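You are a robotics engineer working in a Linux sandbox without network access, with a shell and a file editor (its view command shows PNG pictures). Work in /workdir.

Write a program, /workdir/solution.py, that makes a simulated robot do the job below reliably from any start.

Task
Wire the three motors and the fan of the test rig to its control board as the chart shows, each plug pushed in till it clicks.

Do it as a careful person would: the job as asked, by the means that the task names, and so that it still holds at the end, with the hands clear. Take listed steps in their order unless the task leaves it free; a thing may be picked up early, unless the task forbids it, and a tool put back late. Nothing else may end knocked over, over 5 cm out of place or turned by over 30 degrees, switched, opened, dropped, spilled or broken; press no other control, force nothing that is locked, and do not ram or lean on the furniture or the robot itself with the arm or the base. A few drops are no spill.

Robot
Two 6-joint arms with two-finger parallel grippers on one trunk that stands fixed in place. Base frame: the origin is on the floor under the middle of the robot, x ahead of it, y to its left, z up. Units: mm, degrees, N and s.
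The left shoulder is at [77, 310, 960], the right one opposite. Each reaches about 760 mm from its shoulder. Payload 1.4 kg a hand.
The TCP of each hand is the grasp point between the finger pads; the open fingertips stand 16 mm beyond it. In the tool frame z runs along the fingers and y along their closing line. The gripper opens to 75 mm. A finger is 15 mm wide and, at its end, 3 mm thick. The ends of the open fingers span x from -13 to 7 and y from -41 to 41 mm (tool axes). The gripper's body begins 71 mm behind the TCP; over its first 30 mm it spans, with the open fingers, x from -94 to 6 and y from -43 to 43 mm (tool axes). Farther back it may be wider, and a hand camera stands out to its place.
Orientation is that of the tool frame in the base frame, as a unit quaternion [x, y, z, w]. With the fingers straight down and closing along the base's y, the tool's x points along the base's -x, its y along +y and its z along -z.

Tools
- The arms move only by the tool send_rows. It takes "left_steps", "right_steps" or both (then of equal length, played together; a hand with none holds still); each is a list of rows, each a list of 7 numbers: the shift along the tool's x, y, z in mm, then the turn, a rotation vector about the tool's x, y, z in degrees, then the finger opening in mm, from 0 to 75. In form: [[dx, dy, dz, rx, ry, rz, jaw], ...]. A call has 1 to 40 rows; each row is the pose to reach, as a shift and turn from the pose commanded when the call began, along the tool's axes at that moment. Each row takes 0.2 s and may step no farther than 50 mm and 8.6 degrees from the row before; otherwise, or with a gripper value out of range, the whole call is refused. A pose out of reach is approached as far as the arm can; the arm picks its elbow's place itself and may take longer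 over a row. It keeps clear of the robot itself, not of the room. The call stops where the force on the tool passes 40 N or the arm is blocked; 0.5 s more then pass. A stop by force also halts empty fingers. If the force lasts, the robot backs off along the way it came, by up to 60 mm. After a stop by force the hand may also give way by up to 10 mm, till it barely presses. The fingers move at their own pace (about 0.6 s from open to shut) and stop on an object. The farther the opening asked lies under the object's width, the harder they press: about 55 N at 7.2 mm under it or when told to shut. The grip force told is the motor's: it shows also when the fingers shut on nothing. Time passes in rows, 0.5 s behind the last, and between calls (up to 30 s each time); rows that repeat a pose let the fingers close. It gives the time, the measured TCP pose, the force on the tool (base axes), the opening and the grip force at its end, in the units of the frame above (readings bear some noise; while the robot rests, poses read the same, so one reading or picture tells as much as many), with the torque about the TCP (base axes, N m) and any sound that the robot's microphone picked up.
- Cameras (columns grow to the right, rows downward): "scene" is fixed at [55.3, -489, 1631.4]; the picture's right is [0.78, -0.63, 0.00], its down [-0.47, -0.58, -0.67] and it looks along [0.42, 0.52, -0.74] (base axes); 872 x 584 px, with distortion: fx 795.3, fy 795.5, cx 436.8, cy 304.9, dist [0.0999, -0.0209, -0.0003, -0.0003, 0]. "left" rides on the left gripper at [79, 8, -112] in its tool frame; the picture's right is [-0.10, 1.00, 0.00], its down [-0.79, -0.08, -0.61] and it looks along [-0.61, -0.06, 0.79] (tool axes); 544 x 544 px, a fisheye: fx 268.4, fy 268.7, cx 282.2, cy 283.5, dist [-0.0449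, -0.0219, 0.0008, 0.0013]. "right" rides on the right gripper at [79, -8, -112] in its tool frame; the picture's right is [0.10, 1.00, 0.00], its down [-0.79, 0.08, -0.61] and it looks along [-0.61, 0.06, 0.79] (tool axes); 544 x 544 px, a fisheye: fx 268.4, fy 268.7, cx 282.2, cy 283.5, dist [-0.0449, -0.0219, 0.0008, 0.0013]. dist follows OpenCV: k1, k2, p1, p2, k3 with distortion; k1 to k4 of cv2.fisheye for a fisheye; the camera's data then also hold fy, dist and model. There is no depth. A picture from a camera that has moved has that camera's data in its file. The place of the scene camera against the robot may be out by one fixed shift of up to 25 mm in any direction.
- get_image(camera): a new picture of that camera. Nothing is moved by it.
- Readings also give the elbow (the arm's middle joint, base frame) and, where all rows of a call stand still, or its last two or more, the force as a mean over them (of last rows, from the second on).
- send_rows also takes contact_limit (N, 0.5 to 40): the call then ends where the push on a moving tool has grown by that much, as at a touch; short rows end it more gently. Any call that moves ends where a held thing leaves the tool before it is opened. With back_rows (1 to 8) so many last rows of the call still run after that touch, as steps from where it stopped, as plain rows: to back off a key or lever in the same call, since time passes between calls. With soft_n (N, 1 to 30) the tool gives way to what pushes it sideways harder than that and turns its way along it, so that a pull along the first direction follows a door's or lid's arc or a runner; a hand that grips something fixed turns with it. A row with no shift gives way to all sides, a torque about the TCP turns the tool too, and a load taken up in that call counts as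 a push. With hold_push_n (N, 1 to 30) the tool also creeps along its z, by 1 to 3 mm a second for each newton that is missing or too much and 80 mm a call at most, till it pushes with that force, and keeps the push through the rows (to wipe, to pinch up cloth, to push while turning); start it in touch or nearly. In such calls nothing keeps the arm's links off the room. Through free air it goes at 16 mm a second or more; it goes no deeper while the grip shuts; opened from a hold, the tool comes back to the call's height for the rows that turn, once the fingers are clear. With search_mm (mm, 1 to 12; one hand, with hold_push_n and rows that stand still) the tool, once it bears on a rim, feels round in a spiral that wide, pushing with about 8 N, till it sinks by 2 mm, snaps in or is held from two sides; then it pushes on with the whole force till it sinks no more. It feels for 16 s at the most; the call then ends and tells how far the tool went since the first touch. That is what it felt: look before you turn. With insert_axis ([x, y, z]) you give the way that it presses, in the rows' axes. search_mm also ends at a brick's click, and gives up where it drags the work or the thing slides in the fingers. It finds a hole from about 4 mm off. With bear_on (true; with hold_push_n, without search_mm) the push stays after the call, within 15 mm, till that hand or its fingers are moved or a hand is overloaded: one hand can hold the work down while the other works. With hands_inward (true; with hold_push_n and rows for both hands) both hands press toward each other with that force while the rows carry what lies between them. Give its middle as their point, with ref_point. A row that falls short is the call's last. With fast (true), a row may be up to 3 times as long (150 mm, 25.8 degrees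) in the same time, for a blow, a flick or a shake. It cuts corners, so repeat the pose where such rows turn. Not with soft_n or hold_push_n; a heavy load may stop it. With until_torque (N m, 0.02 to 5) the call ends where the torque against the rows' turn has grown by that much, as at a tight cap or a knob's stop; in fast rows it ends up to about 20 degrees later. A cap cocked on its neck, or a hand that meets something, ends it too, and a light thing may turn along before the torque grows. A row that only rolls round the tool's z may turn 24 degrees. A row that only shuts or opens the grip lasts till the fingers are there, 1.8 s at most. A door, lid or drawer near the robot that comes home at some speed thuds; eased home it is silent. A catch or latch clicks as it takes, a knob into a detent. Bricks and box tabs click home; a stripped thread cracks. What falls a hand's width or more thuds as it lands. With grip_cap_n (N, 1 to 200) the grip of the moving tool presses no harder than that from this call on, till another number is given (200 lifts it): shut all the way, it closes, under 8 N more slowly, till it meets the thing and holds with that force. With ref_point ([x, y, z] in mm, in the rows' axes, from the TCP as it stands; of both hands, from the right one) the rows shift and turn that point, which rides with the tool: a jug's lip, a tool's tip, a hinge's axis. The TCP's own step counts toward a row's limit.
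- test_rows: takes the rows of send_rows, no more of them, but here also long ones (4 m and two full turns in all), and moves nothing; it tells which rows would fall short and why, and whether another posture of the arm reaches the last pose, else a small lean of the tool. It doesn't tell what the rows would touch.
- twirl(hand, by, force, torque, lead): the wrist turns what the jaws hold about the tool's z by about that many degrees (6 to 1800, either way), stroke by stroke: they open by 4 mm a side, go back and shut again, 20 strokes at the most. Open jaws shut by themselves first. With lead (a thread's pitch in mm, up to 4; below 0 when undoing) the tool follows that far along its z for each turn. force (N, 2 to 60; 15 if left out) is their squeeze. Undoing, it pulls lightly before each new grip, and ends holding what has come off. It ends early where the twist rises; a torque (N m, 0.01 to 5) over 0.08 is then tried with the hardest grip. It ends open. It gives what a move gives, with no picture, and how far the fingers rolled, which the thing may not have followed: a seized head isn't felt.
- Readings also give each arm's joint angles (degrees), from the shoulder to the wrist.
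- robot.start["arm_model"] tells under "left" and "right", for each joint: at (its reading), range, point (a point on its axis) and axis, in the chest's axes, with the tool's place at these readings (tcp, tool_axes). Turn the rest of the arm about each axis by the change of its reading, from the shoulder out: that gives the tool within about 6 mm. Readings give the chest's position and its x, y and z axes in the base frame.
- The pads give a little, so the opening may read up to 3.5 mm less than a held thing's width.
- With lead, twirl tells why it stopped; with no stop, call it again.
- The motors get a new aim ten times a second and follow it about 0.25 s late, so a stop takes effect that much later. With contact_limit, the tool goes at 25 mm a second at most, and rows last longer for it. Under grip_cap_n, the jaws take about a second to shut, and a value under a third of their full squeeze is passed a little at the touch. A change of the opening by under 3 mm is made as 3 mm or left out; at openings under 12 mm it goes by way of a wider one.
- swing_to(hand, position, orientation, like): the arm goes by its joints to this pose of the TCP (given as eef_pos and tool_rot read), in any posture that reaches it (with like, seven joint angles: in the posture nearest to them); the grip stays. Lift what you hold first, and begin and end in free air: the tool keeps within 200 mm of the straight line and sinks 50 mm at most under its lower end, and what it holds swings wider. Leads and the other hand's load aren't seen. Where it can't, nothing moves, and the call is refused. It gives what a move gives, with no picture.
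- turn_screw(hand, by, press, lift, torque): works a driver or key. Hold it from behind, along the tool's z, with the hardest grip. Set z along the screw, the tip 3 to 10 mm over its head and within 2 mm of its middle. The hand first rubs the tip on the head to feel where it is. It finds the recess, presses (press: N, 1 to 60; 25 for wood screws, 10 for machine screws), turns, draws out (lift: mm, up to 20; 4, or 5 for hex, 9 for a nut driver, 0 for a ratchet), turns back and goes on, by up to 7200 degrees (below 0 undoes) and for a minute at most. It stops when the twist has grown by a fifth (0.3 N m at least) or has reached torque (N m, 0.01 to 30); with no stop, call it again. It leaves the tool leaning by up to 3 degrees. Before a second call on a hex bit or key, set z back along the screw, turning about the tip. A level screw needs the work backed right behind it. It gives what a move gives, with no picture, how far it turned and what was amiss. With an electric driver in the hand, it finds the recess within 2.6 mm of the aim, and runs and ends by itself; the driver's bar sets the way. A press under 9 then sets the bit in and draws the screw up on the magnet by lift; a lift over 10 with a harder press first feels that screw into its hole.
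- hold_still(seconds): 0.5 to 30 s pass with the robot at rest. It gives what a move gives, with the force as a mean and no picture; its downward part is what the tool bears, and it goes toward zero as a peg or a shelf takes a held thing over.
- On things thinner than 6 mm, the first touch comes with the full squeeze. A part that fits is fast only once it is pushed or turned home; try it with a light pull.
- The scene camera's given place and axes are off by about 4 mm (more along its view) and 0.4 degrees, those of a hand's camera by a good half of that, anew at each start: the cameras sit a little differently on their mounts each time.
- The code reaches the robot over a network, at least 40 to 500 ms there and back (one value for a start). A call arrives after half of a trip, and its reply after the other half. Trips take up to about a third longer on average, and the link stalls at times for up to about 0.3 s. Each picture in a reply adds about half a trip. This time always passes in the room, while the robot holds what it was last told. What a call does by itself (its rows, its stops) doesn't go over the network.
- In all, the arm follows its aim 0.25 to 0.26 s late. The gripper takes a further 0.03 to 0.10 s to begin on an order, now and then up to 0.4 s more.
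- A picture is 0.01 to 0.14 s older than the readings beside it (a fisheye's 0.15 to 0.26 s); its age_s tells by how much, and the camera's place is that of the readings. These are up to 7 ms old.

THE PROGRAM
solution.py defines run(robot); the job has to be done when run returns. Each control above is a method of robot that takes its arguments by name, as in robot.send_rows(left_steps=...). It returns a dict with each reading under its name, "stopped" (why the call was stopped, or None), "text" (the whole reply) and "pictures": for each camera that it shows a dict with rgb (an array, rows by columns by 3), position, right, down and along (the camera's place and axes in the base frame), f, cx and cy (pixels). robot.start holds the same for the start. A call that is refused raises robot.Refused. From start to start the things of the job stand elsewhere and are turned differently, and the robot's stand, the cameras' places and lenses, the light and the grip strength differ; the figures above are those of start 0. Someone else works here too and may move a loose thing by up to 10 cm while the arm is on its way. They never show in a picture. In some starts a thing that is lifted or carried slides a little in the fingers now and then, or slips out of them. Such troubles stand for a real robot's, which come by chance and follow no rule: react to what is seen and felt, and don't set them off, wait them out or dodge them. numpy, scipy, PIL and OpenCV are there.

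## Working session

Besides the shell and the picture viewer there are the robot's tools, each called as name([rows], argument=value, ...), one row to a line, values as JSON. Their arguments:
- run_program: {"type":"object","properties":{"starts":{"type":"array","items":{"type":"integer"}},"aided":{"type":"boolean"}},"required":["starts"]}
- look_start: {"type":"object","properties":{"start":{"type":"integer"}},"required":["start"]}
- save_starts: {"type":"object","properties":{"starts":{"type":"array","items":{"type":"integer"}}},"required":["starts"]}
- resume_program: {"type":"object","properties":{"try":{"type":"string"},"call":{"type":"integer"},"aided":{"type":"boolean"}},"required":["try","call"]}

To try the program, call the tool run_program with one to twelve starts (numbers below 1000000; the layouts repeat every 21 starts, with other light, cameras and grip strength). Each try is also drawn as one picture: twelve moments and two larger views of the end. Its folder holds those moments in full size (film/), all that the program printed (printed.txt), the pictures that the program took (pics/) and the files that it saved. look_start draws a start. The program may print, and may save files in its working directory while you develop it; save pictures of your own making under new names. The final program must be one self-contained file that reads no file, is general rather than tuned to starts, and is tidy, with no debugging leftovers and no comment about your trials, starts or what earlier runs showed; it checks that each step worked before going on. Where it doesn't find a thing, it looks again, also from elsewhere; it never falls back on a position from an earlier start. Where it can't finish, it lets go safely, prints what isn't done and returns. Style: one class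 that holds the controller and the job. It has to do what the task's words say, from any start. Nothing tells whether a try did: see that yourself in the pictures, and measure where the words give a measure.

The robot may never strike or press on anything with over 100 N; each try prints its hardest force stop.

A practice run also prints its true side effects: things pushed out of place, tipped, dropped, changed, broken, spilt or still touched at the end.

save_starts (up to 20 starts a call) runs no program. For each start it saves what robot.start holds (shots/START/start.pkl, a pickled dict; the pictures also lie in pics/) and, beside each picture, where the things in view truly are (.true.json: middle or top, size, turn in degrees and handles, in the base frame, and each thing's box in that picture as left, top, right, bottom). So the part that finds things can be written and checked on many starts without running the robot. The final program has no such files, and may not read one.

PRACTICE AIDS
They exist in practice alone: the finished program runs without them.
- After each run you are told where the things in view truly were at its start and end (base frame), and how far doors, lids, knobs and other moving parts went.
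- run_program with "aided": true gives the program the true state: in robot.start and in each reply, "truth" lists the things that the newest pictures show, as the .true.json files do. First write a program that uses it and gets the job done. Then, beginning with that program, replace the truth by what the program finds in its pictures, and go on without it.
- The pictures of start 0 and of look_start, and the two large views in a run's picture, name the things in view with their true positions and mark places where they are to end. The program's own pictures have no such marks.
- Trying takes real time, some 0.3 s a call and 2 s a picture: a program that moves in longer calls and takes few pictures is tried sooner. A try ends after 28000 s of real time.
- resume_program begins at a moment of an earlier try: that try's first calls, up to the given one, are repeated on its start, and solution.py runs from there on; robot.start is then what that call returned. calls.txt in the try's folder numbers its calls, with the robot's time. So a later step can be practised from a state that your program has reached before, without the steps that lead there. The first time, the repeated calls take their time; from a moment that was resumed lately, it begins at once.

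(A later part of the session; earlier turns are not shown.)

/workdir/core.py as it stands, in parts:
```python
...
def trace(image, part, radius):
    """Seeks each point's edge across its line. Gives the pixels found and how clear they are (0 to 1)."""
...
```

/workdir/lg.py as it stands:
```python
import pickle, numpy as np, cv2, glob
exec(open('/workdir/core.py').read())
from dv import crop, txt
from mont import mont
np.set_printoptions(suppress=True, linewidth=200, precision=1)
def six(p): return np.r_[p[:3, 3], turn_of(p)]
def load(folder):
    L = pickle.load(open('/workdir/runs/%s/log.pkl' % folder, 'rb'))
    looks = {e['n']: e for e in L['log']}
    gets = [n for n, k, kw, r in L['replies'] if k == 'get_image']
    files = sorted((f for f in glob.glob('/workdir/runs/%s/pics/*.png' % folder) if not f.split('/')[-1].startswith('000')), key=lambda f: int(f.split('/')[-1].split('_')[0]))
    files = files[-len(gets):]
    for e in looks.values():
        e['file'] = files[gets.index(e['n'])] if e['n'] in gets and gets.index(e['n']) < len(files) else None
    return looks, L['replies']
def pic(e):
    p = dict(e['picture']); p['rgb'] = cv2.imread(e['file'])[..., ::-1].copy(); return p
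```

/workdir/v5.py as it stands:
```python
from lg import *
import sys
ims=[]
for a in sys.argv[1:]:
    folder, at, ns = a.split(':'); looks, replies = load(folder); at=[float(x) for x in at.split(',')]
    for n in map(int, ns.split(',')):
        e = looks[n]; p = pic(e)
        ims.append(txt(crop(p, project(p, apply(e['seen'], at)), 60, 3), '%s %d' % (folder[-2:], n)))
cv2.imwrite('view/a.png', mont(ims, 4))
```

```bash
cd /workdir && grep -v " near \| held \| down " runs/028_start29/trace.txt | cut -c1-150 | awk '($1>=16 && $1<=185) || ($1>=420 && $1<=720)' | grep -v "socket board Y 0.0"
```

```text
16 0.93 ASKEW motor X 0 200 73
23 0.93 socket motor X 0.0 -10.6 0.19
23 0.93 blob red 495 [-10.  206.6  41.5] 0.71
23 0.93 blob red 511 [22.1 29.1  0.9] 0.85
36 0.89 trouble motor X the plug has to be laid straight first
39 0.95 lay 4079 [ -5.3 209.6  40.8] [-26 223   0]
47 0.94 socket motor X 0.0 -11.0 0.19
47 0.94 blob red 483 [-14.7 230.7  22.6] 0.94
47 0.94 blob red 443 [ 21.4  29.4 -26.3] 0.94
57 0.85 shut 16.2 57.7 [-1.4  0.   0.4  0.   0.   0. ]
71 0.91 tip [ 3.7  0.5 -0. ] [-0.1 -1.3 -0.2] [-9.7, -0.7, -1.4] False
72 0.91 push 12 1.0 [-10.67, 0.31, 0.62] False
73 0.91 push 14 2.0 [-12.85, 0.88, 2.45] False
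74 0.91 push 16 2.9 [-13.89, 1.04, 1.37] False
75 !! send_rows None snap
75 0.91 push 18 5.4 [-12.03, 0.38, 0.53] True
75 0.91 result left 26 18 True
78 0.88 tip [ 9.3  0.5 -0. ] [-0.5 -2.4  0. ] [-1.4, -0.6, 0.7] True
82 0.85 socket motor X 1.0 -2.7 1.0
84 0.96 socket board X 0.0 -2.0 0.0
84 0.96 blob red 462 [ 21.1  30.5 -15.5] 0.94
94 0.75 shut 15.8 58.1 [0.3 0.  0.8 0.  0.  0. ]
108 0.89 tip [ 2.9  0.1 -0.2] [ 0.1 -2.2  0.3] [-7.9, -0.1, 1.9] False
109 0.89 push 12 1.0 [-10.81, 0.59, 1.63] False
110 0.89 push 14 3.7 [-10.87, -0.2, -1.51] False
111 !! send_rows None snap
111 0.89 push 16 6.5 [-11.92, 0.26, -3.04] True
111 0.89 result left 26 16 True
114 0.89 tip [ 7.6  0.3 -0. ] [-0.6 -2.9  0.1] [-1.8, 1.1, 2.7] True
118 0.94 socket board X 1.0 -2.3 0.85
120 0.91 socket motor Y 0.0 -3.5 0.24
120 0.91 blob green 547 [ 20.8 285.2   0.5] 0.89
120 0.91 blob green 446 [ 28.5 168.8  -5.9] 0.92
130 0.78 shut 16.2 57.5 [0.4 0.  0.7 0.  0.  0. ]
144 0.89 tip [ 2.8  0.2 -0.1] [-0.3 -0.7 -0. ] [-7.6, -0.4, -0.4] False
145 0.89 push 12 1.7 [-10.1, 0.02, -0.55] False
146 0.89 push 14 3.0 [-9.02, 0.53, -2.38] False
147 !! send_rows None snap
147 0.89 push 16 5.4 [-12.88, -0.1, 5.53] True
147 0.89 result left 26 16 True
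150 0.90 tip [7.3 0.2 0. ] [-0.7 -2.   0.2] [-0.7, -0.2, 0.6] True
154 0.84 socket motor Y 1.0 -2.9 0.94
156 0.95 blob green 243 [ 35.9 162.   -0. ] 0.81
168 0.92 ASKEW board Y 6 117 -118
428 0.87 ASKEW board FAN -8 -239 -98
435 0.91 socket board FAN 0.0 -2.0 0.0
435 0.91 blob yellow 383 [   5.7 -238.8  -73. ] 0.9
444 0.69 trouble board FAN the plug has to be laid straight first
446 0.82 lay 1849 [   4.8 -238.7  -73.3] [ -26 -216    0]
453 0.91 socket board FAN 0.0 -2.0 0.0
453 0.91 blob yellow 400 [ -13.2 -218.2   -0.4] 0.91
463 0.80 shut 12.9 58.1 [1.  0.  0.1 0.  0.  0. ]
477 0.81 tip [ 3.2 -0.1 -0.8] [ 0.8 -0.7 -0.5] [-6.9, -0.4, 2.3] False
480 0.79 tip [ 3.2 -0.1 -0.8] [ 0.9 -0.2 -0.3] [0.3, -0.5, 0.8] False
484 0.81 brace [-74  88   0] [-71.6  86.2  21.1   0.   -0.4  -0.2]
486 0.81 braced [4.0, 0.1, 20.3]
488 0.81 push 12 2.5 [-9.98, -1.18, 0.71] False
489 !! send_rows None snap
489 0.81 push 14 5.2 [-12.62, -2.12, 1.48] True
489 0.81 result right 32 14 True
496 0.80 tip [ 8.1 -0.1 -0.7] [ 1.  -0.7 -0.6] [0.4, -0.8, -1.7] True
500 0.91 socket board FAN 1.0 -1.3 1.0
502 0.85 socket motor Z 1.0 -2.9 0.94
504 0.91 socket board FAN 1.0 -1.3 1.0
508 0.94 socket board Z 1.0 -2.9 0.97
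514 0.94 socket board X 1.0 -2.6 1.0
516 0.89 socket motor X 1.0 -4.8 0.92
518 0.87 socket motor X 1.0 -4.9 1.0
520 0.89 socket motor Y 1.0 -2.6 0.94
522 0.78 socket motor X 1.0 -5.4 0.97
524 0.78 socket motor X 1.0 -4.9 0.95
526 0.79 socket motor X 1.0 -5.0 0.99
536 0.84 shut 16.2 58.1 [0.3 0.  1.  0.  0.  0. ]
538 0.84 tip [ 5.5  0.4 -1.6] [ 0.6 -0.2  0.4] [-11.7, -0.5, 4.1] False
541 0.83 tip [ 5.5  0.3 -1.5] [ 0.4 -0.2  0.4] [-0.1, 0.4, 2.2] False
545 0.96 brace [-50  -1   0] [-48.   -0.8  22.7   0.3  -0.2   0.7]
547 0.96 braced [5.7, 0.4, 26.0]
549 0.96 push 12 0.6 [-10.85, -1.13, 2.89] False
550 0.96 push 14 0.6 [-12.45, -1.47, 1.19] False
551 0.96 push 16 2.3 [-14.31, -1.77, 1.14] False
552 0.96 push 18 3.3 [-15.24, -0.79, 0.5] False
553 0.96 push 20 4.1 [-19.52, -1.78, 2.84] False
554 0.96 push 22 4.3 [-20.37, -1.93, 3.91] False
555 0.96 push 24 4.3 [-22.41, -2.28, 8.77] False
556 0.96 push 26 3.9 [-23.47, -2.8, 12.16] False
557 0.96 push 28 4.1 [-25.73, -3.51, 16.35] False
558 0.96 push 30 4.3 [-27.74, -3.37, 17.8] False
558 0.96 result left 32 30 False
569 0.77 tip [6.6 0.4 0.7] [-0.4 -7.4  1.2] [1.1, -0.9, 0.3] False
569 0.77 trouble motor X the plug doesn't click
577 0.79 socket motor X 1.0 -6.2 0.99
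579 0.77 socket motor X 1.0 -5.8 0.93
581 0.77 socket motor X 1.0 -6.5 0.95
591 0.82 shut 15.8 57.6 [0.4 0.  0.8 0.  0.  0. ]
593 0.86 tip [ 4.8  0.4 -2.4] [0.5 0.1 0. ] [-10.6, 0.2, 3.9] False
596 0.86 tip [ 4.7  0.5 -2.4] [0.4 0.3 0.2] [-1.5, -0.3, 2.0] False
600 0.95 brace [-50  -1   0] [-44.6  -1.8  20.5   0.2  -0.2  -0.3]
602 0.95 braced [6.6, 2.9, 24.8]
604 0.95 push 12 0.6 [-11.65, -1.77, 1.65] False
605 0.95 push 14 1.0 [-13.89, -1.75, 3.24] False
606 0.95 push 16 1.8 [-14.39, -1.99, 2.07] False
607 0.95 push 18 2.9 [-15.95, -1.58, 1.75] False
608 0.95 push 20 3.9 [-15.95, -2.15, 1.66] False
609 0.95 push 22 4.4 [-19.6, -3.28, 5.66] False
610 0.95 push 24 4.4 [-21.01, -2.98, 7.97] False
611 0.95 push 26 4.6 [-23.62, -4.39, 11.8] False
612 0.95 push 28 4.6 [-24.88, -4.22, 14.85] False
613 0.95 push 30 4.7 [-27.05, -4.27, 19.27] False
614 0.95 push 32 4.7 [-28.31, -3.69, 22.35] False
614 0.95 result left 32 32 False
626 0.81 tip [ 5.7  0.3 -0.4] [-0.4 -5.5  1.3] [0.5, 0.3, 1.2] False
626 0.81 trouble motor X the plug doesn't click
634 0.80 socket motor X 1.0 -6.6 1.0
636 0.80 socket motor X 1.0 -6.6 1.0
638 0.79 socket motor X 1.0 -6.6 0.93
648 0.82 shut 16.2 57.9 [-1.4  0.  -1.   0.   0.   0. ]
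650 0.85 tip [ 4.3  0.4 -2.3] [ 0.1 -0.5  0.3] [-9.8, -1.3, 1.2] False
652 0.85 tip [ 4.3  0.5 -2.3] [ 0.  -0.3  0.3] [-1.0, -0.6, 0.2] False
656 0.93 brace [-50  -1   0] [-51.4  -3.9  22.9   0.1  -0.4   0.4]
658 0.93 braced [3.5, 1.9, 22.4]
660 0.93 push 12 0.5 [-11.06, -3.73, 2.07] False
661 0.93 push 14 1.4 [-13.72, -3.58, 3.69] False
662 0.93 push 16 2.6 [-14.5, -3.55, 0.97] False
663 0.93 push 18 3.5 [-14.92, -3.41, -0.92] False
664 0.93 push 20 4.5 [-16.81, -4.18, 3.5] False
665 0.93 push 22 5.1 [-19.83, -5.13, 6.24] False
666 0.93 push 24 5.1 [-21.2, -5.61, 8.87] False
667 0.93 push 26 5.1 [-21.46, -6.16, 10.66] False
668 0.93 push 28 5.3 [-25.51, -7.33, 18.27] False
669 0.93 push 30 5.4 [-25.79, -6.34, 17.94] False
670 !! send_rows stopped in row 9 (left hand): the force on the tool passed its limit at 42 N (the readings are from after the stop); the commanded po
670 0.93 push 32 0.6 None False
670 0.93 result left 32 32 False
677 0.79 tip [ 7.   0.5 -0.2] [-0.2 -6.5  1.1] [-2.4, 1.0, 4.7] False
677 0.79 trouble motor X the plug doesn't click
684 0.79 socket motor X 1.0 -5.7 0.9
686 0.77 socket motor X 1.0 -4.7 0.9
688 0.77 socket motor X 1.0 -5.7 0.83
698 0.85 shut 16.2 57.5 [0.5 0.  1.8 0.  0.  0. ]
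700 0.85 tip [ 5.2  0.5 -2.3] [0.2 0.  0. ] [-10.6, -0.4, 2.8] False
702 0.84 tip [ 5.1  0.6 -2.3] [0.3 0.3 0.4] [-2.2, -0.6, 1.2] False
706 0.93 brace [-50  -1   0] [-45.5  -2.   21.9   0.2  -0.3  -0.2]
708 0.93 braced [2.9, 1.5, 21.0]
710 0.93 push 12 0.4 [-12.2, -2.46, 2.28] False
711 0.93 push 14 1.1 [-13.45, -3.01, 4.91] False
712 0.93 push 16 1.9 [-14.69, -2.66, 3.01] False
713 0.93 push 18 2.5 [-17.51, -4.27, 5.21] False
714 0.93 push 20 3.1 [-18.23, -4.79, 4.89] False
715 0.93 push 22 3.7 [-19.38, -4.82, 3.93] False
716 0.93 push 24 3.7 [-21.67, -5.14, 10.56] False
717 0.93 push 26 3.6 [-23.76, -5.22, 13.73] False
718 0.93 push 28 3.5 [-26.09, -6.49, 18.98] False
719 0.93 push 30 3.6 [-28.06, -6.16, 21.22] False
719 0.93 result left 32 30 False
```

View /workdir/runs/028_start29/film.png

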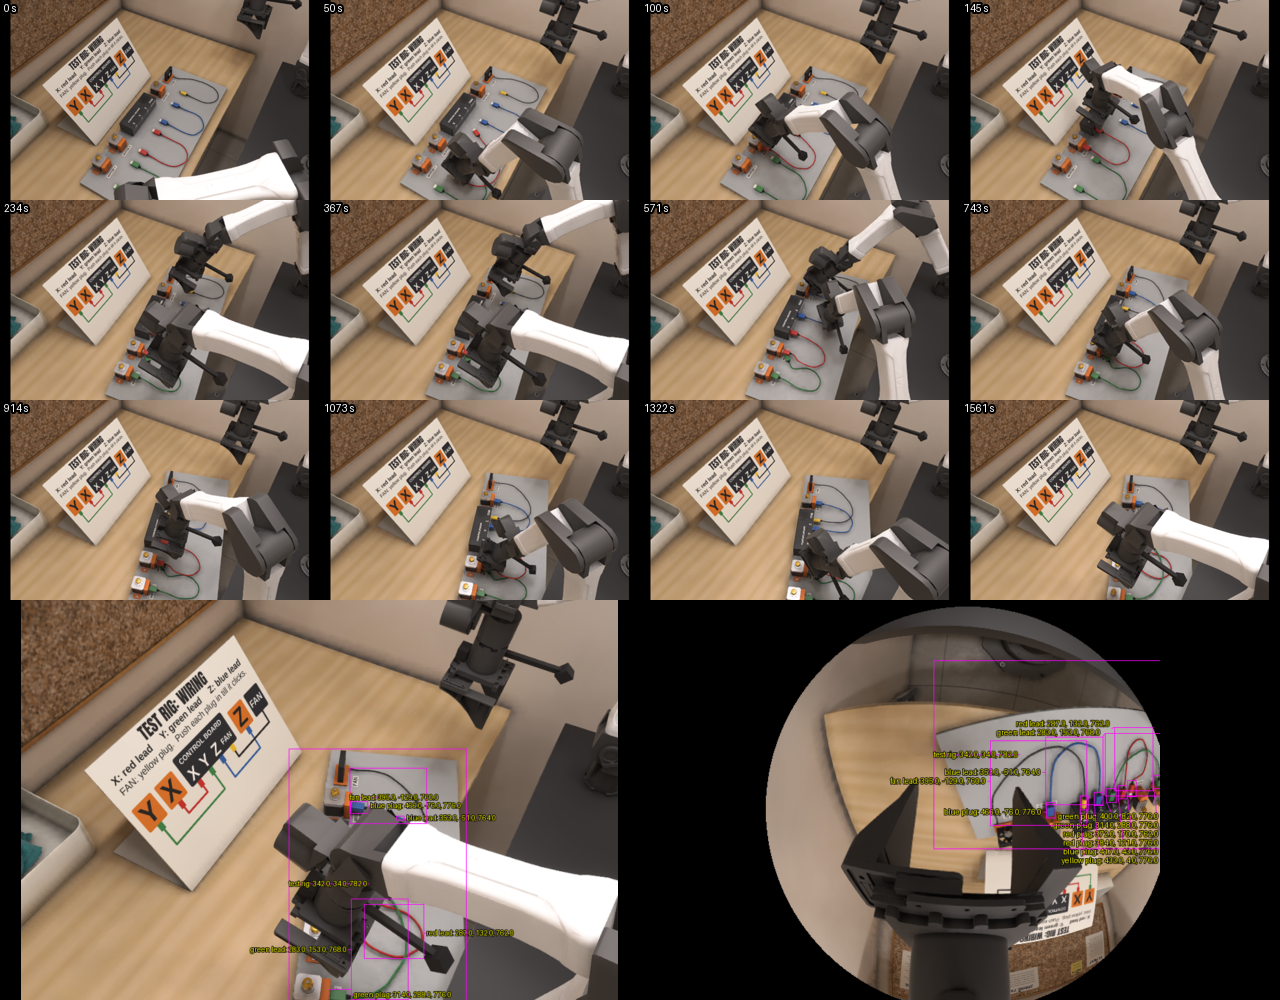

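```bash
cd /workdir && grep '!!' runs/028_start29/trace.txt | cut -c1-120; grep "socket motor X" runs/028_start29/trace.txt | tr '\n' ';'; python v5.py 028_start29:65,150,20:82,156,175,516,518,522,577,634 028_start29:30,120,10:175,177,179,181 
```

```text
75 !! send_rows None snap
111 !! send_rows None snap
147 !! send_rows None snap
337 !! send_rows None snap
405 !! send_rows None snap
489 !! send_rows None snap
670 !! send_rows stopped in row 9 (left hand): the force on the tool passed its limit at 42 N (the readings are from aft
838 !! send_rows None pop
897 !! send_rows stopped in row 5 (left hand): the force on the tool passed its limit at 44 N (the readings are from aft
934 !! send_rows None snap
6 0.94 socket motor X 0.0 -11.2 0.19;23 0.93 socket motor X 0.0 -10.6 0.19;47 0.94 socket motor X 0.0 -11.0 0.19;82 0.85 socket motor X 1.0 -2.7 1.0;516 0.89 socket motor X 1.0 -4.8 0.92;518 0.87 socket motor X 1.0 -4.9 1.0;522 0.78 socket motor X 1.0 -5.4 0.97;524 0.78 socket motor X 1.0 -4.9 0.95;526 0.79 socket motor X 1.0 -5.0 0.99;577 0.79 socket motor X 1.0 -6.2 0.99;579 0.77 socket motor X 1.0 -5.8 0.93;581 0.77 socket motor X 1.0 -6.5 0.95;634 0.80 socket motor X 1.0 -6.6 1.0;636 0.80 socket motor X 1.0 -6.6 1.0;638 0.79 socket motor X 1.0 -6.6 0.93;684 0.79 socket motor X 1.0 -5.7 0.9;686 0.77 socket motor X 1.0 -4.7 0.9;688 0.77 socket motor X 1.0 -5.7 0.83;737 0.78 socket motor X 1.0 -6.7 1.0;739 0.77 socket motor X 1.0 -6.3 0.91;741 0.78 socket motor X 1.0 -6.7 1.0;792 0.77 socket motor X 1.0 -6.4 0.99;794 0.77 socket motor X 1.0 -6.2 0.93;796 0.78 socket motor X 1.0 -6.2 0.96;853 0.82 socket motor X 0.0 -10.2 0.19;875 0.83 socket motor X 0.0 -10.6 0.19;961 0.90 socket motor X 0.0 -9.0 0.2;963 0.91 socket motor X 0.0 -11.1 0.19;967 0.87 socket motor X 0.0 -11.6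 0.19;983 0.90 socket motor X 0.0 -11.0 0.19;999 0.90 socket motor X 0.0 -11.0 0.19;1015 0.89 socket motor X 0.0 -10.9 0.19;1031 0.90 socket motor X 0.0 -11.0 0.19;1047 0.89 socket motor X 0.0 -11.0 0.2;1064 0.89 socket motor X 0.0 -11.1 0.2;1080 0.90 socket motor X 0.0 -11.0 0.2;1110 0.92 socket motor X 0.0 -9.5 0.2;1112 0.90 socket motor X 0.0 -10.9 0.19;Traceback (most recent call last):
  File "/workdir/v5.py", line 7, in <module>
    e = looks[n]; p = pic(e)
        ~~~~~^^^
KeyError: 175
```

View /workdir/view/a.png

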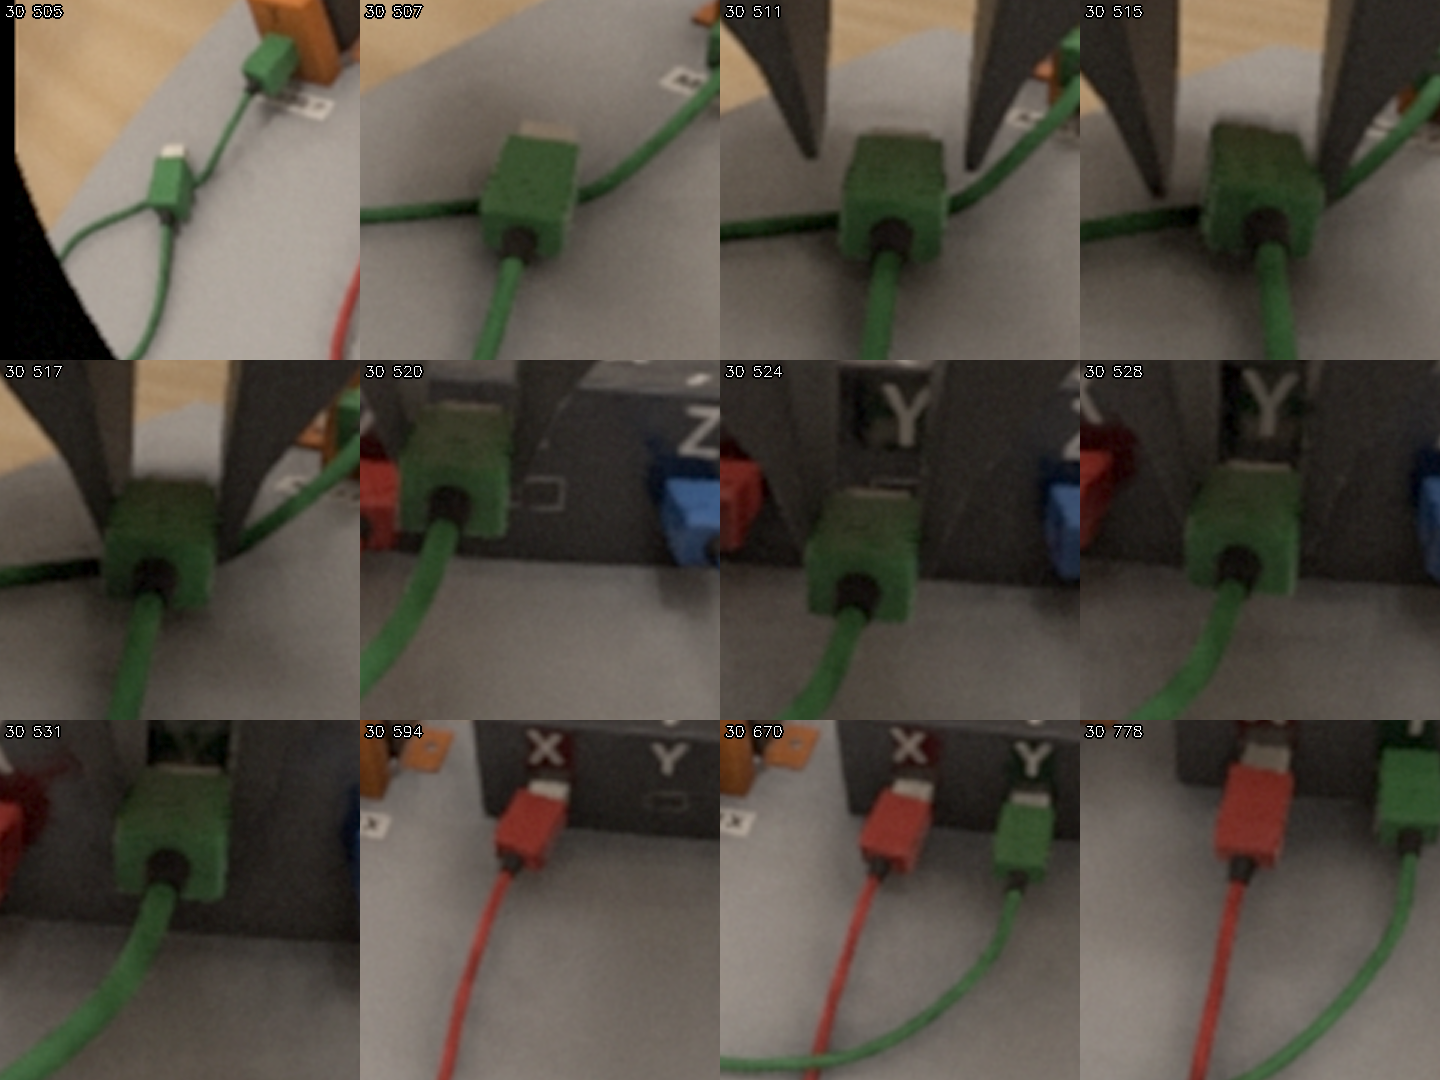

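```bash
cd /workdir && sed -i 's/        e = looks\[n\]; p = pic(e)/        n = min(k for k in looks if k >= n and looks[k]["seen"] is not None); e = looks[n]; p = pic(e)/' v5.py && python v5.py 028_start29:65,150,20:82,156,175,516,518,522,577,634 028_start29:30,120,10:177,179,181,183 
```

```text
(no output)
```

View /workdir/view/a.png

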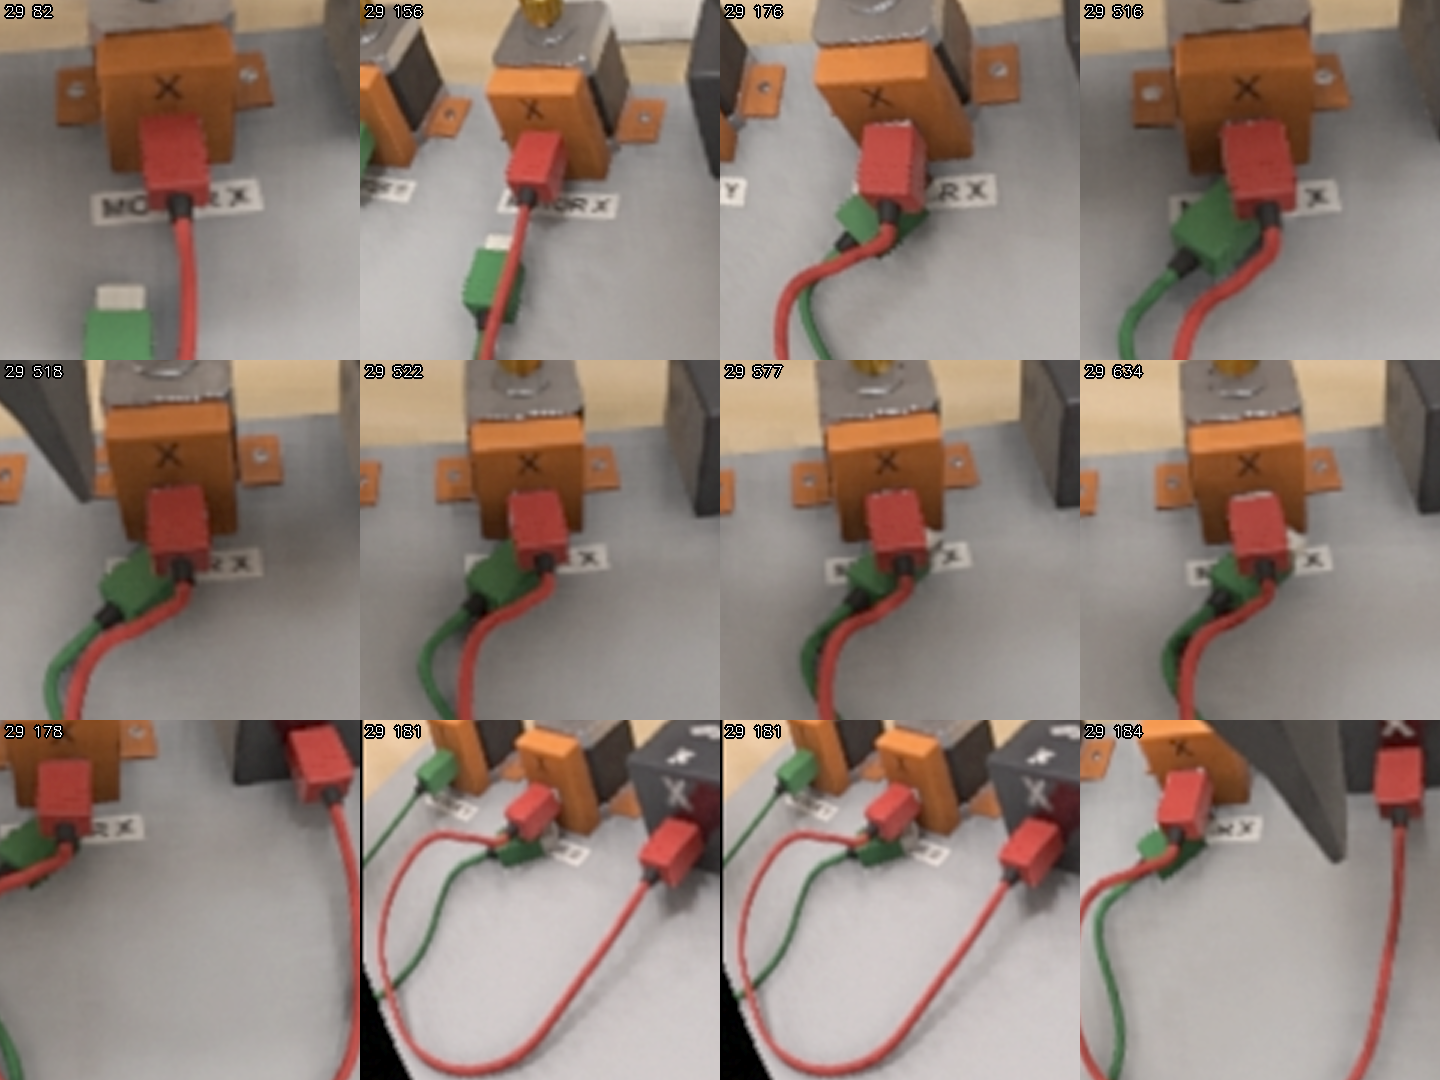

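```bash
cd /workdir && for s in 30 31 32; do grep -A8 "ASKEW board Y" runs/028_start$s/trace.txt | cut -c1-140; done; python v5.py 028_start30:-15,240,10:179,182,186,190 028_start31:10,153,15:151,153,157,270 028_start32:0,250,15:149,152,156,160
```

```text
172 0.90 ASKEW board Y -19 251 72
181 0.95 socket board Y 0.0 -2.0 0.0
181 0.95 blob green 550 [ -8.4 253.1  71.1] 0.86
183 0.89 down 60 0.88 plug [-10.2 250.5  72. ] err [-45.3 -20.8   5.3  -1.3  -1.7 -14.1]
185 0.89 down 28 0.89 plug [-10.7 250.2  73.3] err [-40.4 -21.5  44.9  -1.6  -3.4 -14.8]
187 0.89 down 12 0.82 plug [ -9.8 249.2  71.1] err [-37.3 -17.9  49.1  -1.3  -2.8 -11.3]
189 0.89 down 0 0.88 plug [ -9.7 249.1  71.1] err [-38.6 -16.   53.4  -1.   -1.8 -10.6]
191 0.89 down 0 0.83 plug [ -9.6 249.9  70.5] err [-33.5 -13.7  56.7  -1.4  -2.9  -8.8]
193 0.89 down 0 0.74 plug [ -9.8 249.1  70.5] err [-32.6 -12.8  50.8  -0.9  -2.7  -8.3]
144 0.96 ASKEW board Y -12 154 -108
149 !! send_rows None thud
152 0.94 socket board Y 0.0 -2.0 0.0
152 0.94 blob green 656 [ 23.2 161.2  -8.6] 0.85
154 0.88 down 60 0.14 plug [ 22.  161.8  -8.9] err [-2.7 -0.7 -2.6  1.4  1.5  0.5]
154 0.88 trouble board Y the plug is no longer where it was
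157 0.95 socket board Y 0.0 -2.0 0.0
157 0.95 blob green 695 [ 23.3 161.8  -7.7] 0.73
159 0.89 down 60 0.13 plug [ 22.1 162.2  -8.1] err [-4.6 -0.8  1.2  1.4  1.7  0.4]
142 0.92 ASKEW board Y 3 254 77
149 0.96 socket board Y 0.0 -2.0 0.0
149 0.96 blob green 566 [ 11.9 269.1  74.5] 0.77
151 0.87 down 60 0.21 plug [  7.6 269.9  75.9] err [-0.2 -8.   4.5 -0.3  0.3 -1.7]
151 0.87 trouble board Y the plug is no longer where it was
153 0.95 socket board Y 0.0 -2.0 0.0
153 0.95 blob green 611 [ 11.2 269.9  79.3] 0.86
155 0.88 down 60 0.06 plug [ 10.9 271.8  79.5] err [-0.9 -3.9  3.3 -0.6  0.2 -0.3]
155 0.88 trouble board Y the plug is no longer where it was
```

View /workdir/view/a.png

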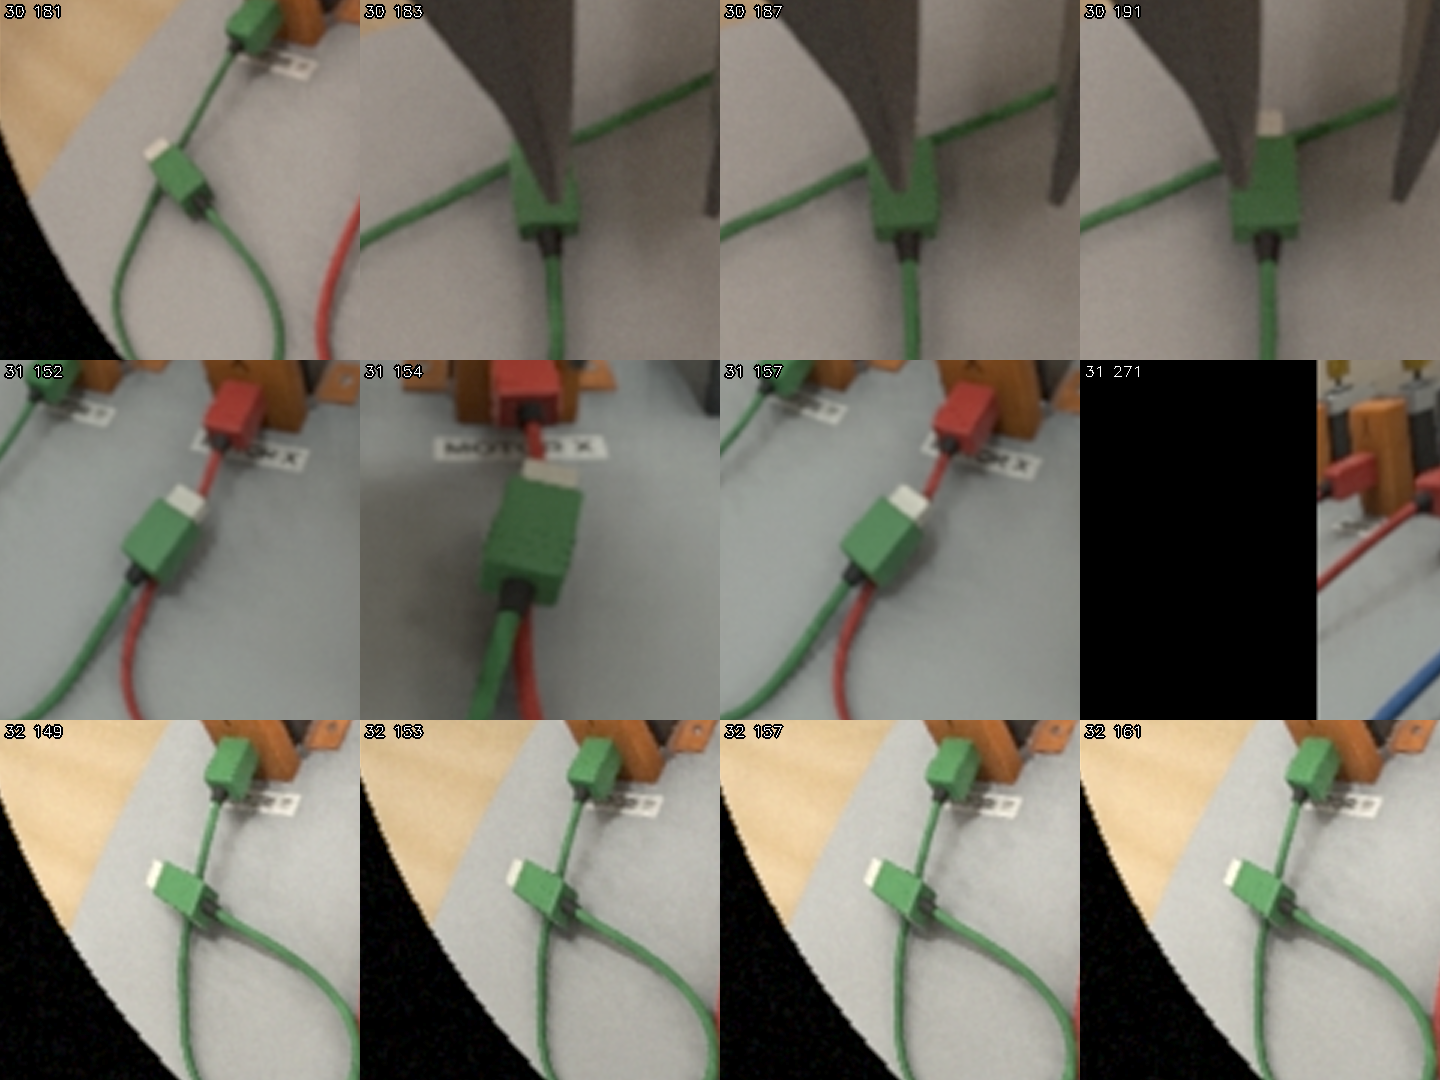

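```bash
cd /workdir && python - <<'E'
import glob
for f in sorted(glob.glob('runs/02[5678]*/trace.txt')):
    cur=[];tip=None
    for l in open(f):
        t=l.replace('[',' ').replace(']',' ').replace(',',' ').split()
        if len(t)>2 and t[2]=='tip':
            if cur and cur[0][0]: print(f.split('/')[1], t[0], 'tip0',tip, cur[1:], 'tip1', t[3]); 
            cur=[]; tip=t[3]
        if len(t)>2 and t[2]=='push':
            if not cur: cur=[[False]]
            cur.append((int(t[3]),float(t[4])))
            if t[-1]=='False' and float(t[4])>1.5+int(t[3])/4: cur[0][0]=True
E
```

```text
025_start13 274 tip0 1.6 [(12, 1.4), (14, 2.3), (16, 3.4), (18, 4.5), (20, 6.7), (22, 9.4)] tip1 7.7
025_start16 228 tip0 1.6 [(12, 1.0), (14, 2.0), (16, 4.6), (18, 6.7), (20, 8.2)] tip1 6.6
025_start16 266 tip0 1.7 [(12, 0.9), (14, 2.2), (16, 2.8), (18, 4.0), (20, 10.2)] tip1 3.8
025_start18 269 tip0 2.5 [(12, 1.0), (14, 1.8), (16, 2.6), (18, 3.7), (20, 12.0)] tip1 4.8
026_start24 549 tip0 2.1 [(12, 1.4), (14, 2.0), (16, 3.1), (18, 4.4), (20, 11.0)] tip1 4.8
026_start26 166 tip0 1.3 [(12, 2.9), (14, 6.0)] tip1 2.2
027_start30 661 tip0 4.4 [(12, 0.7), (14, 1.6), (16, 2.1), (18, 2.4), (20, 7.1), (22, 7.4), (24, 7.9), (26, 8.3)] tip1 8.
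028_start29 395 tip0 1.7 [(12, 1.4), (14, 6.4)] tip1 3.2
028_start30 153 tip0 1.2 [(12, 1.7), (14, 2.2), (16, 3.0), (18, 6.6), (20, 9.3)] tip1 7.1
```

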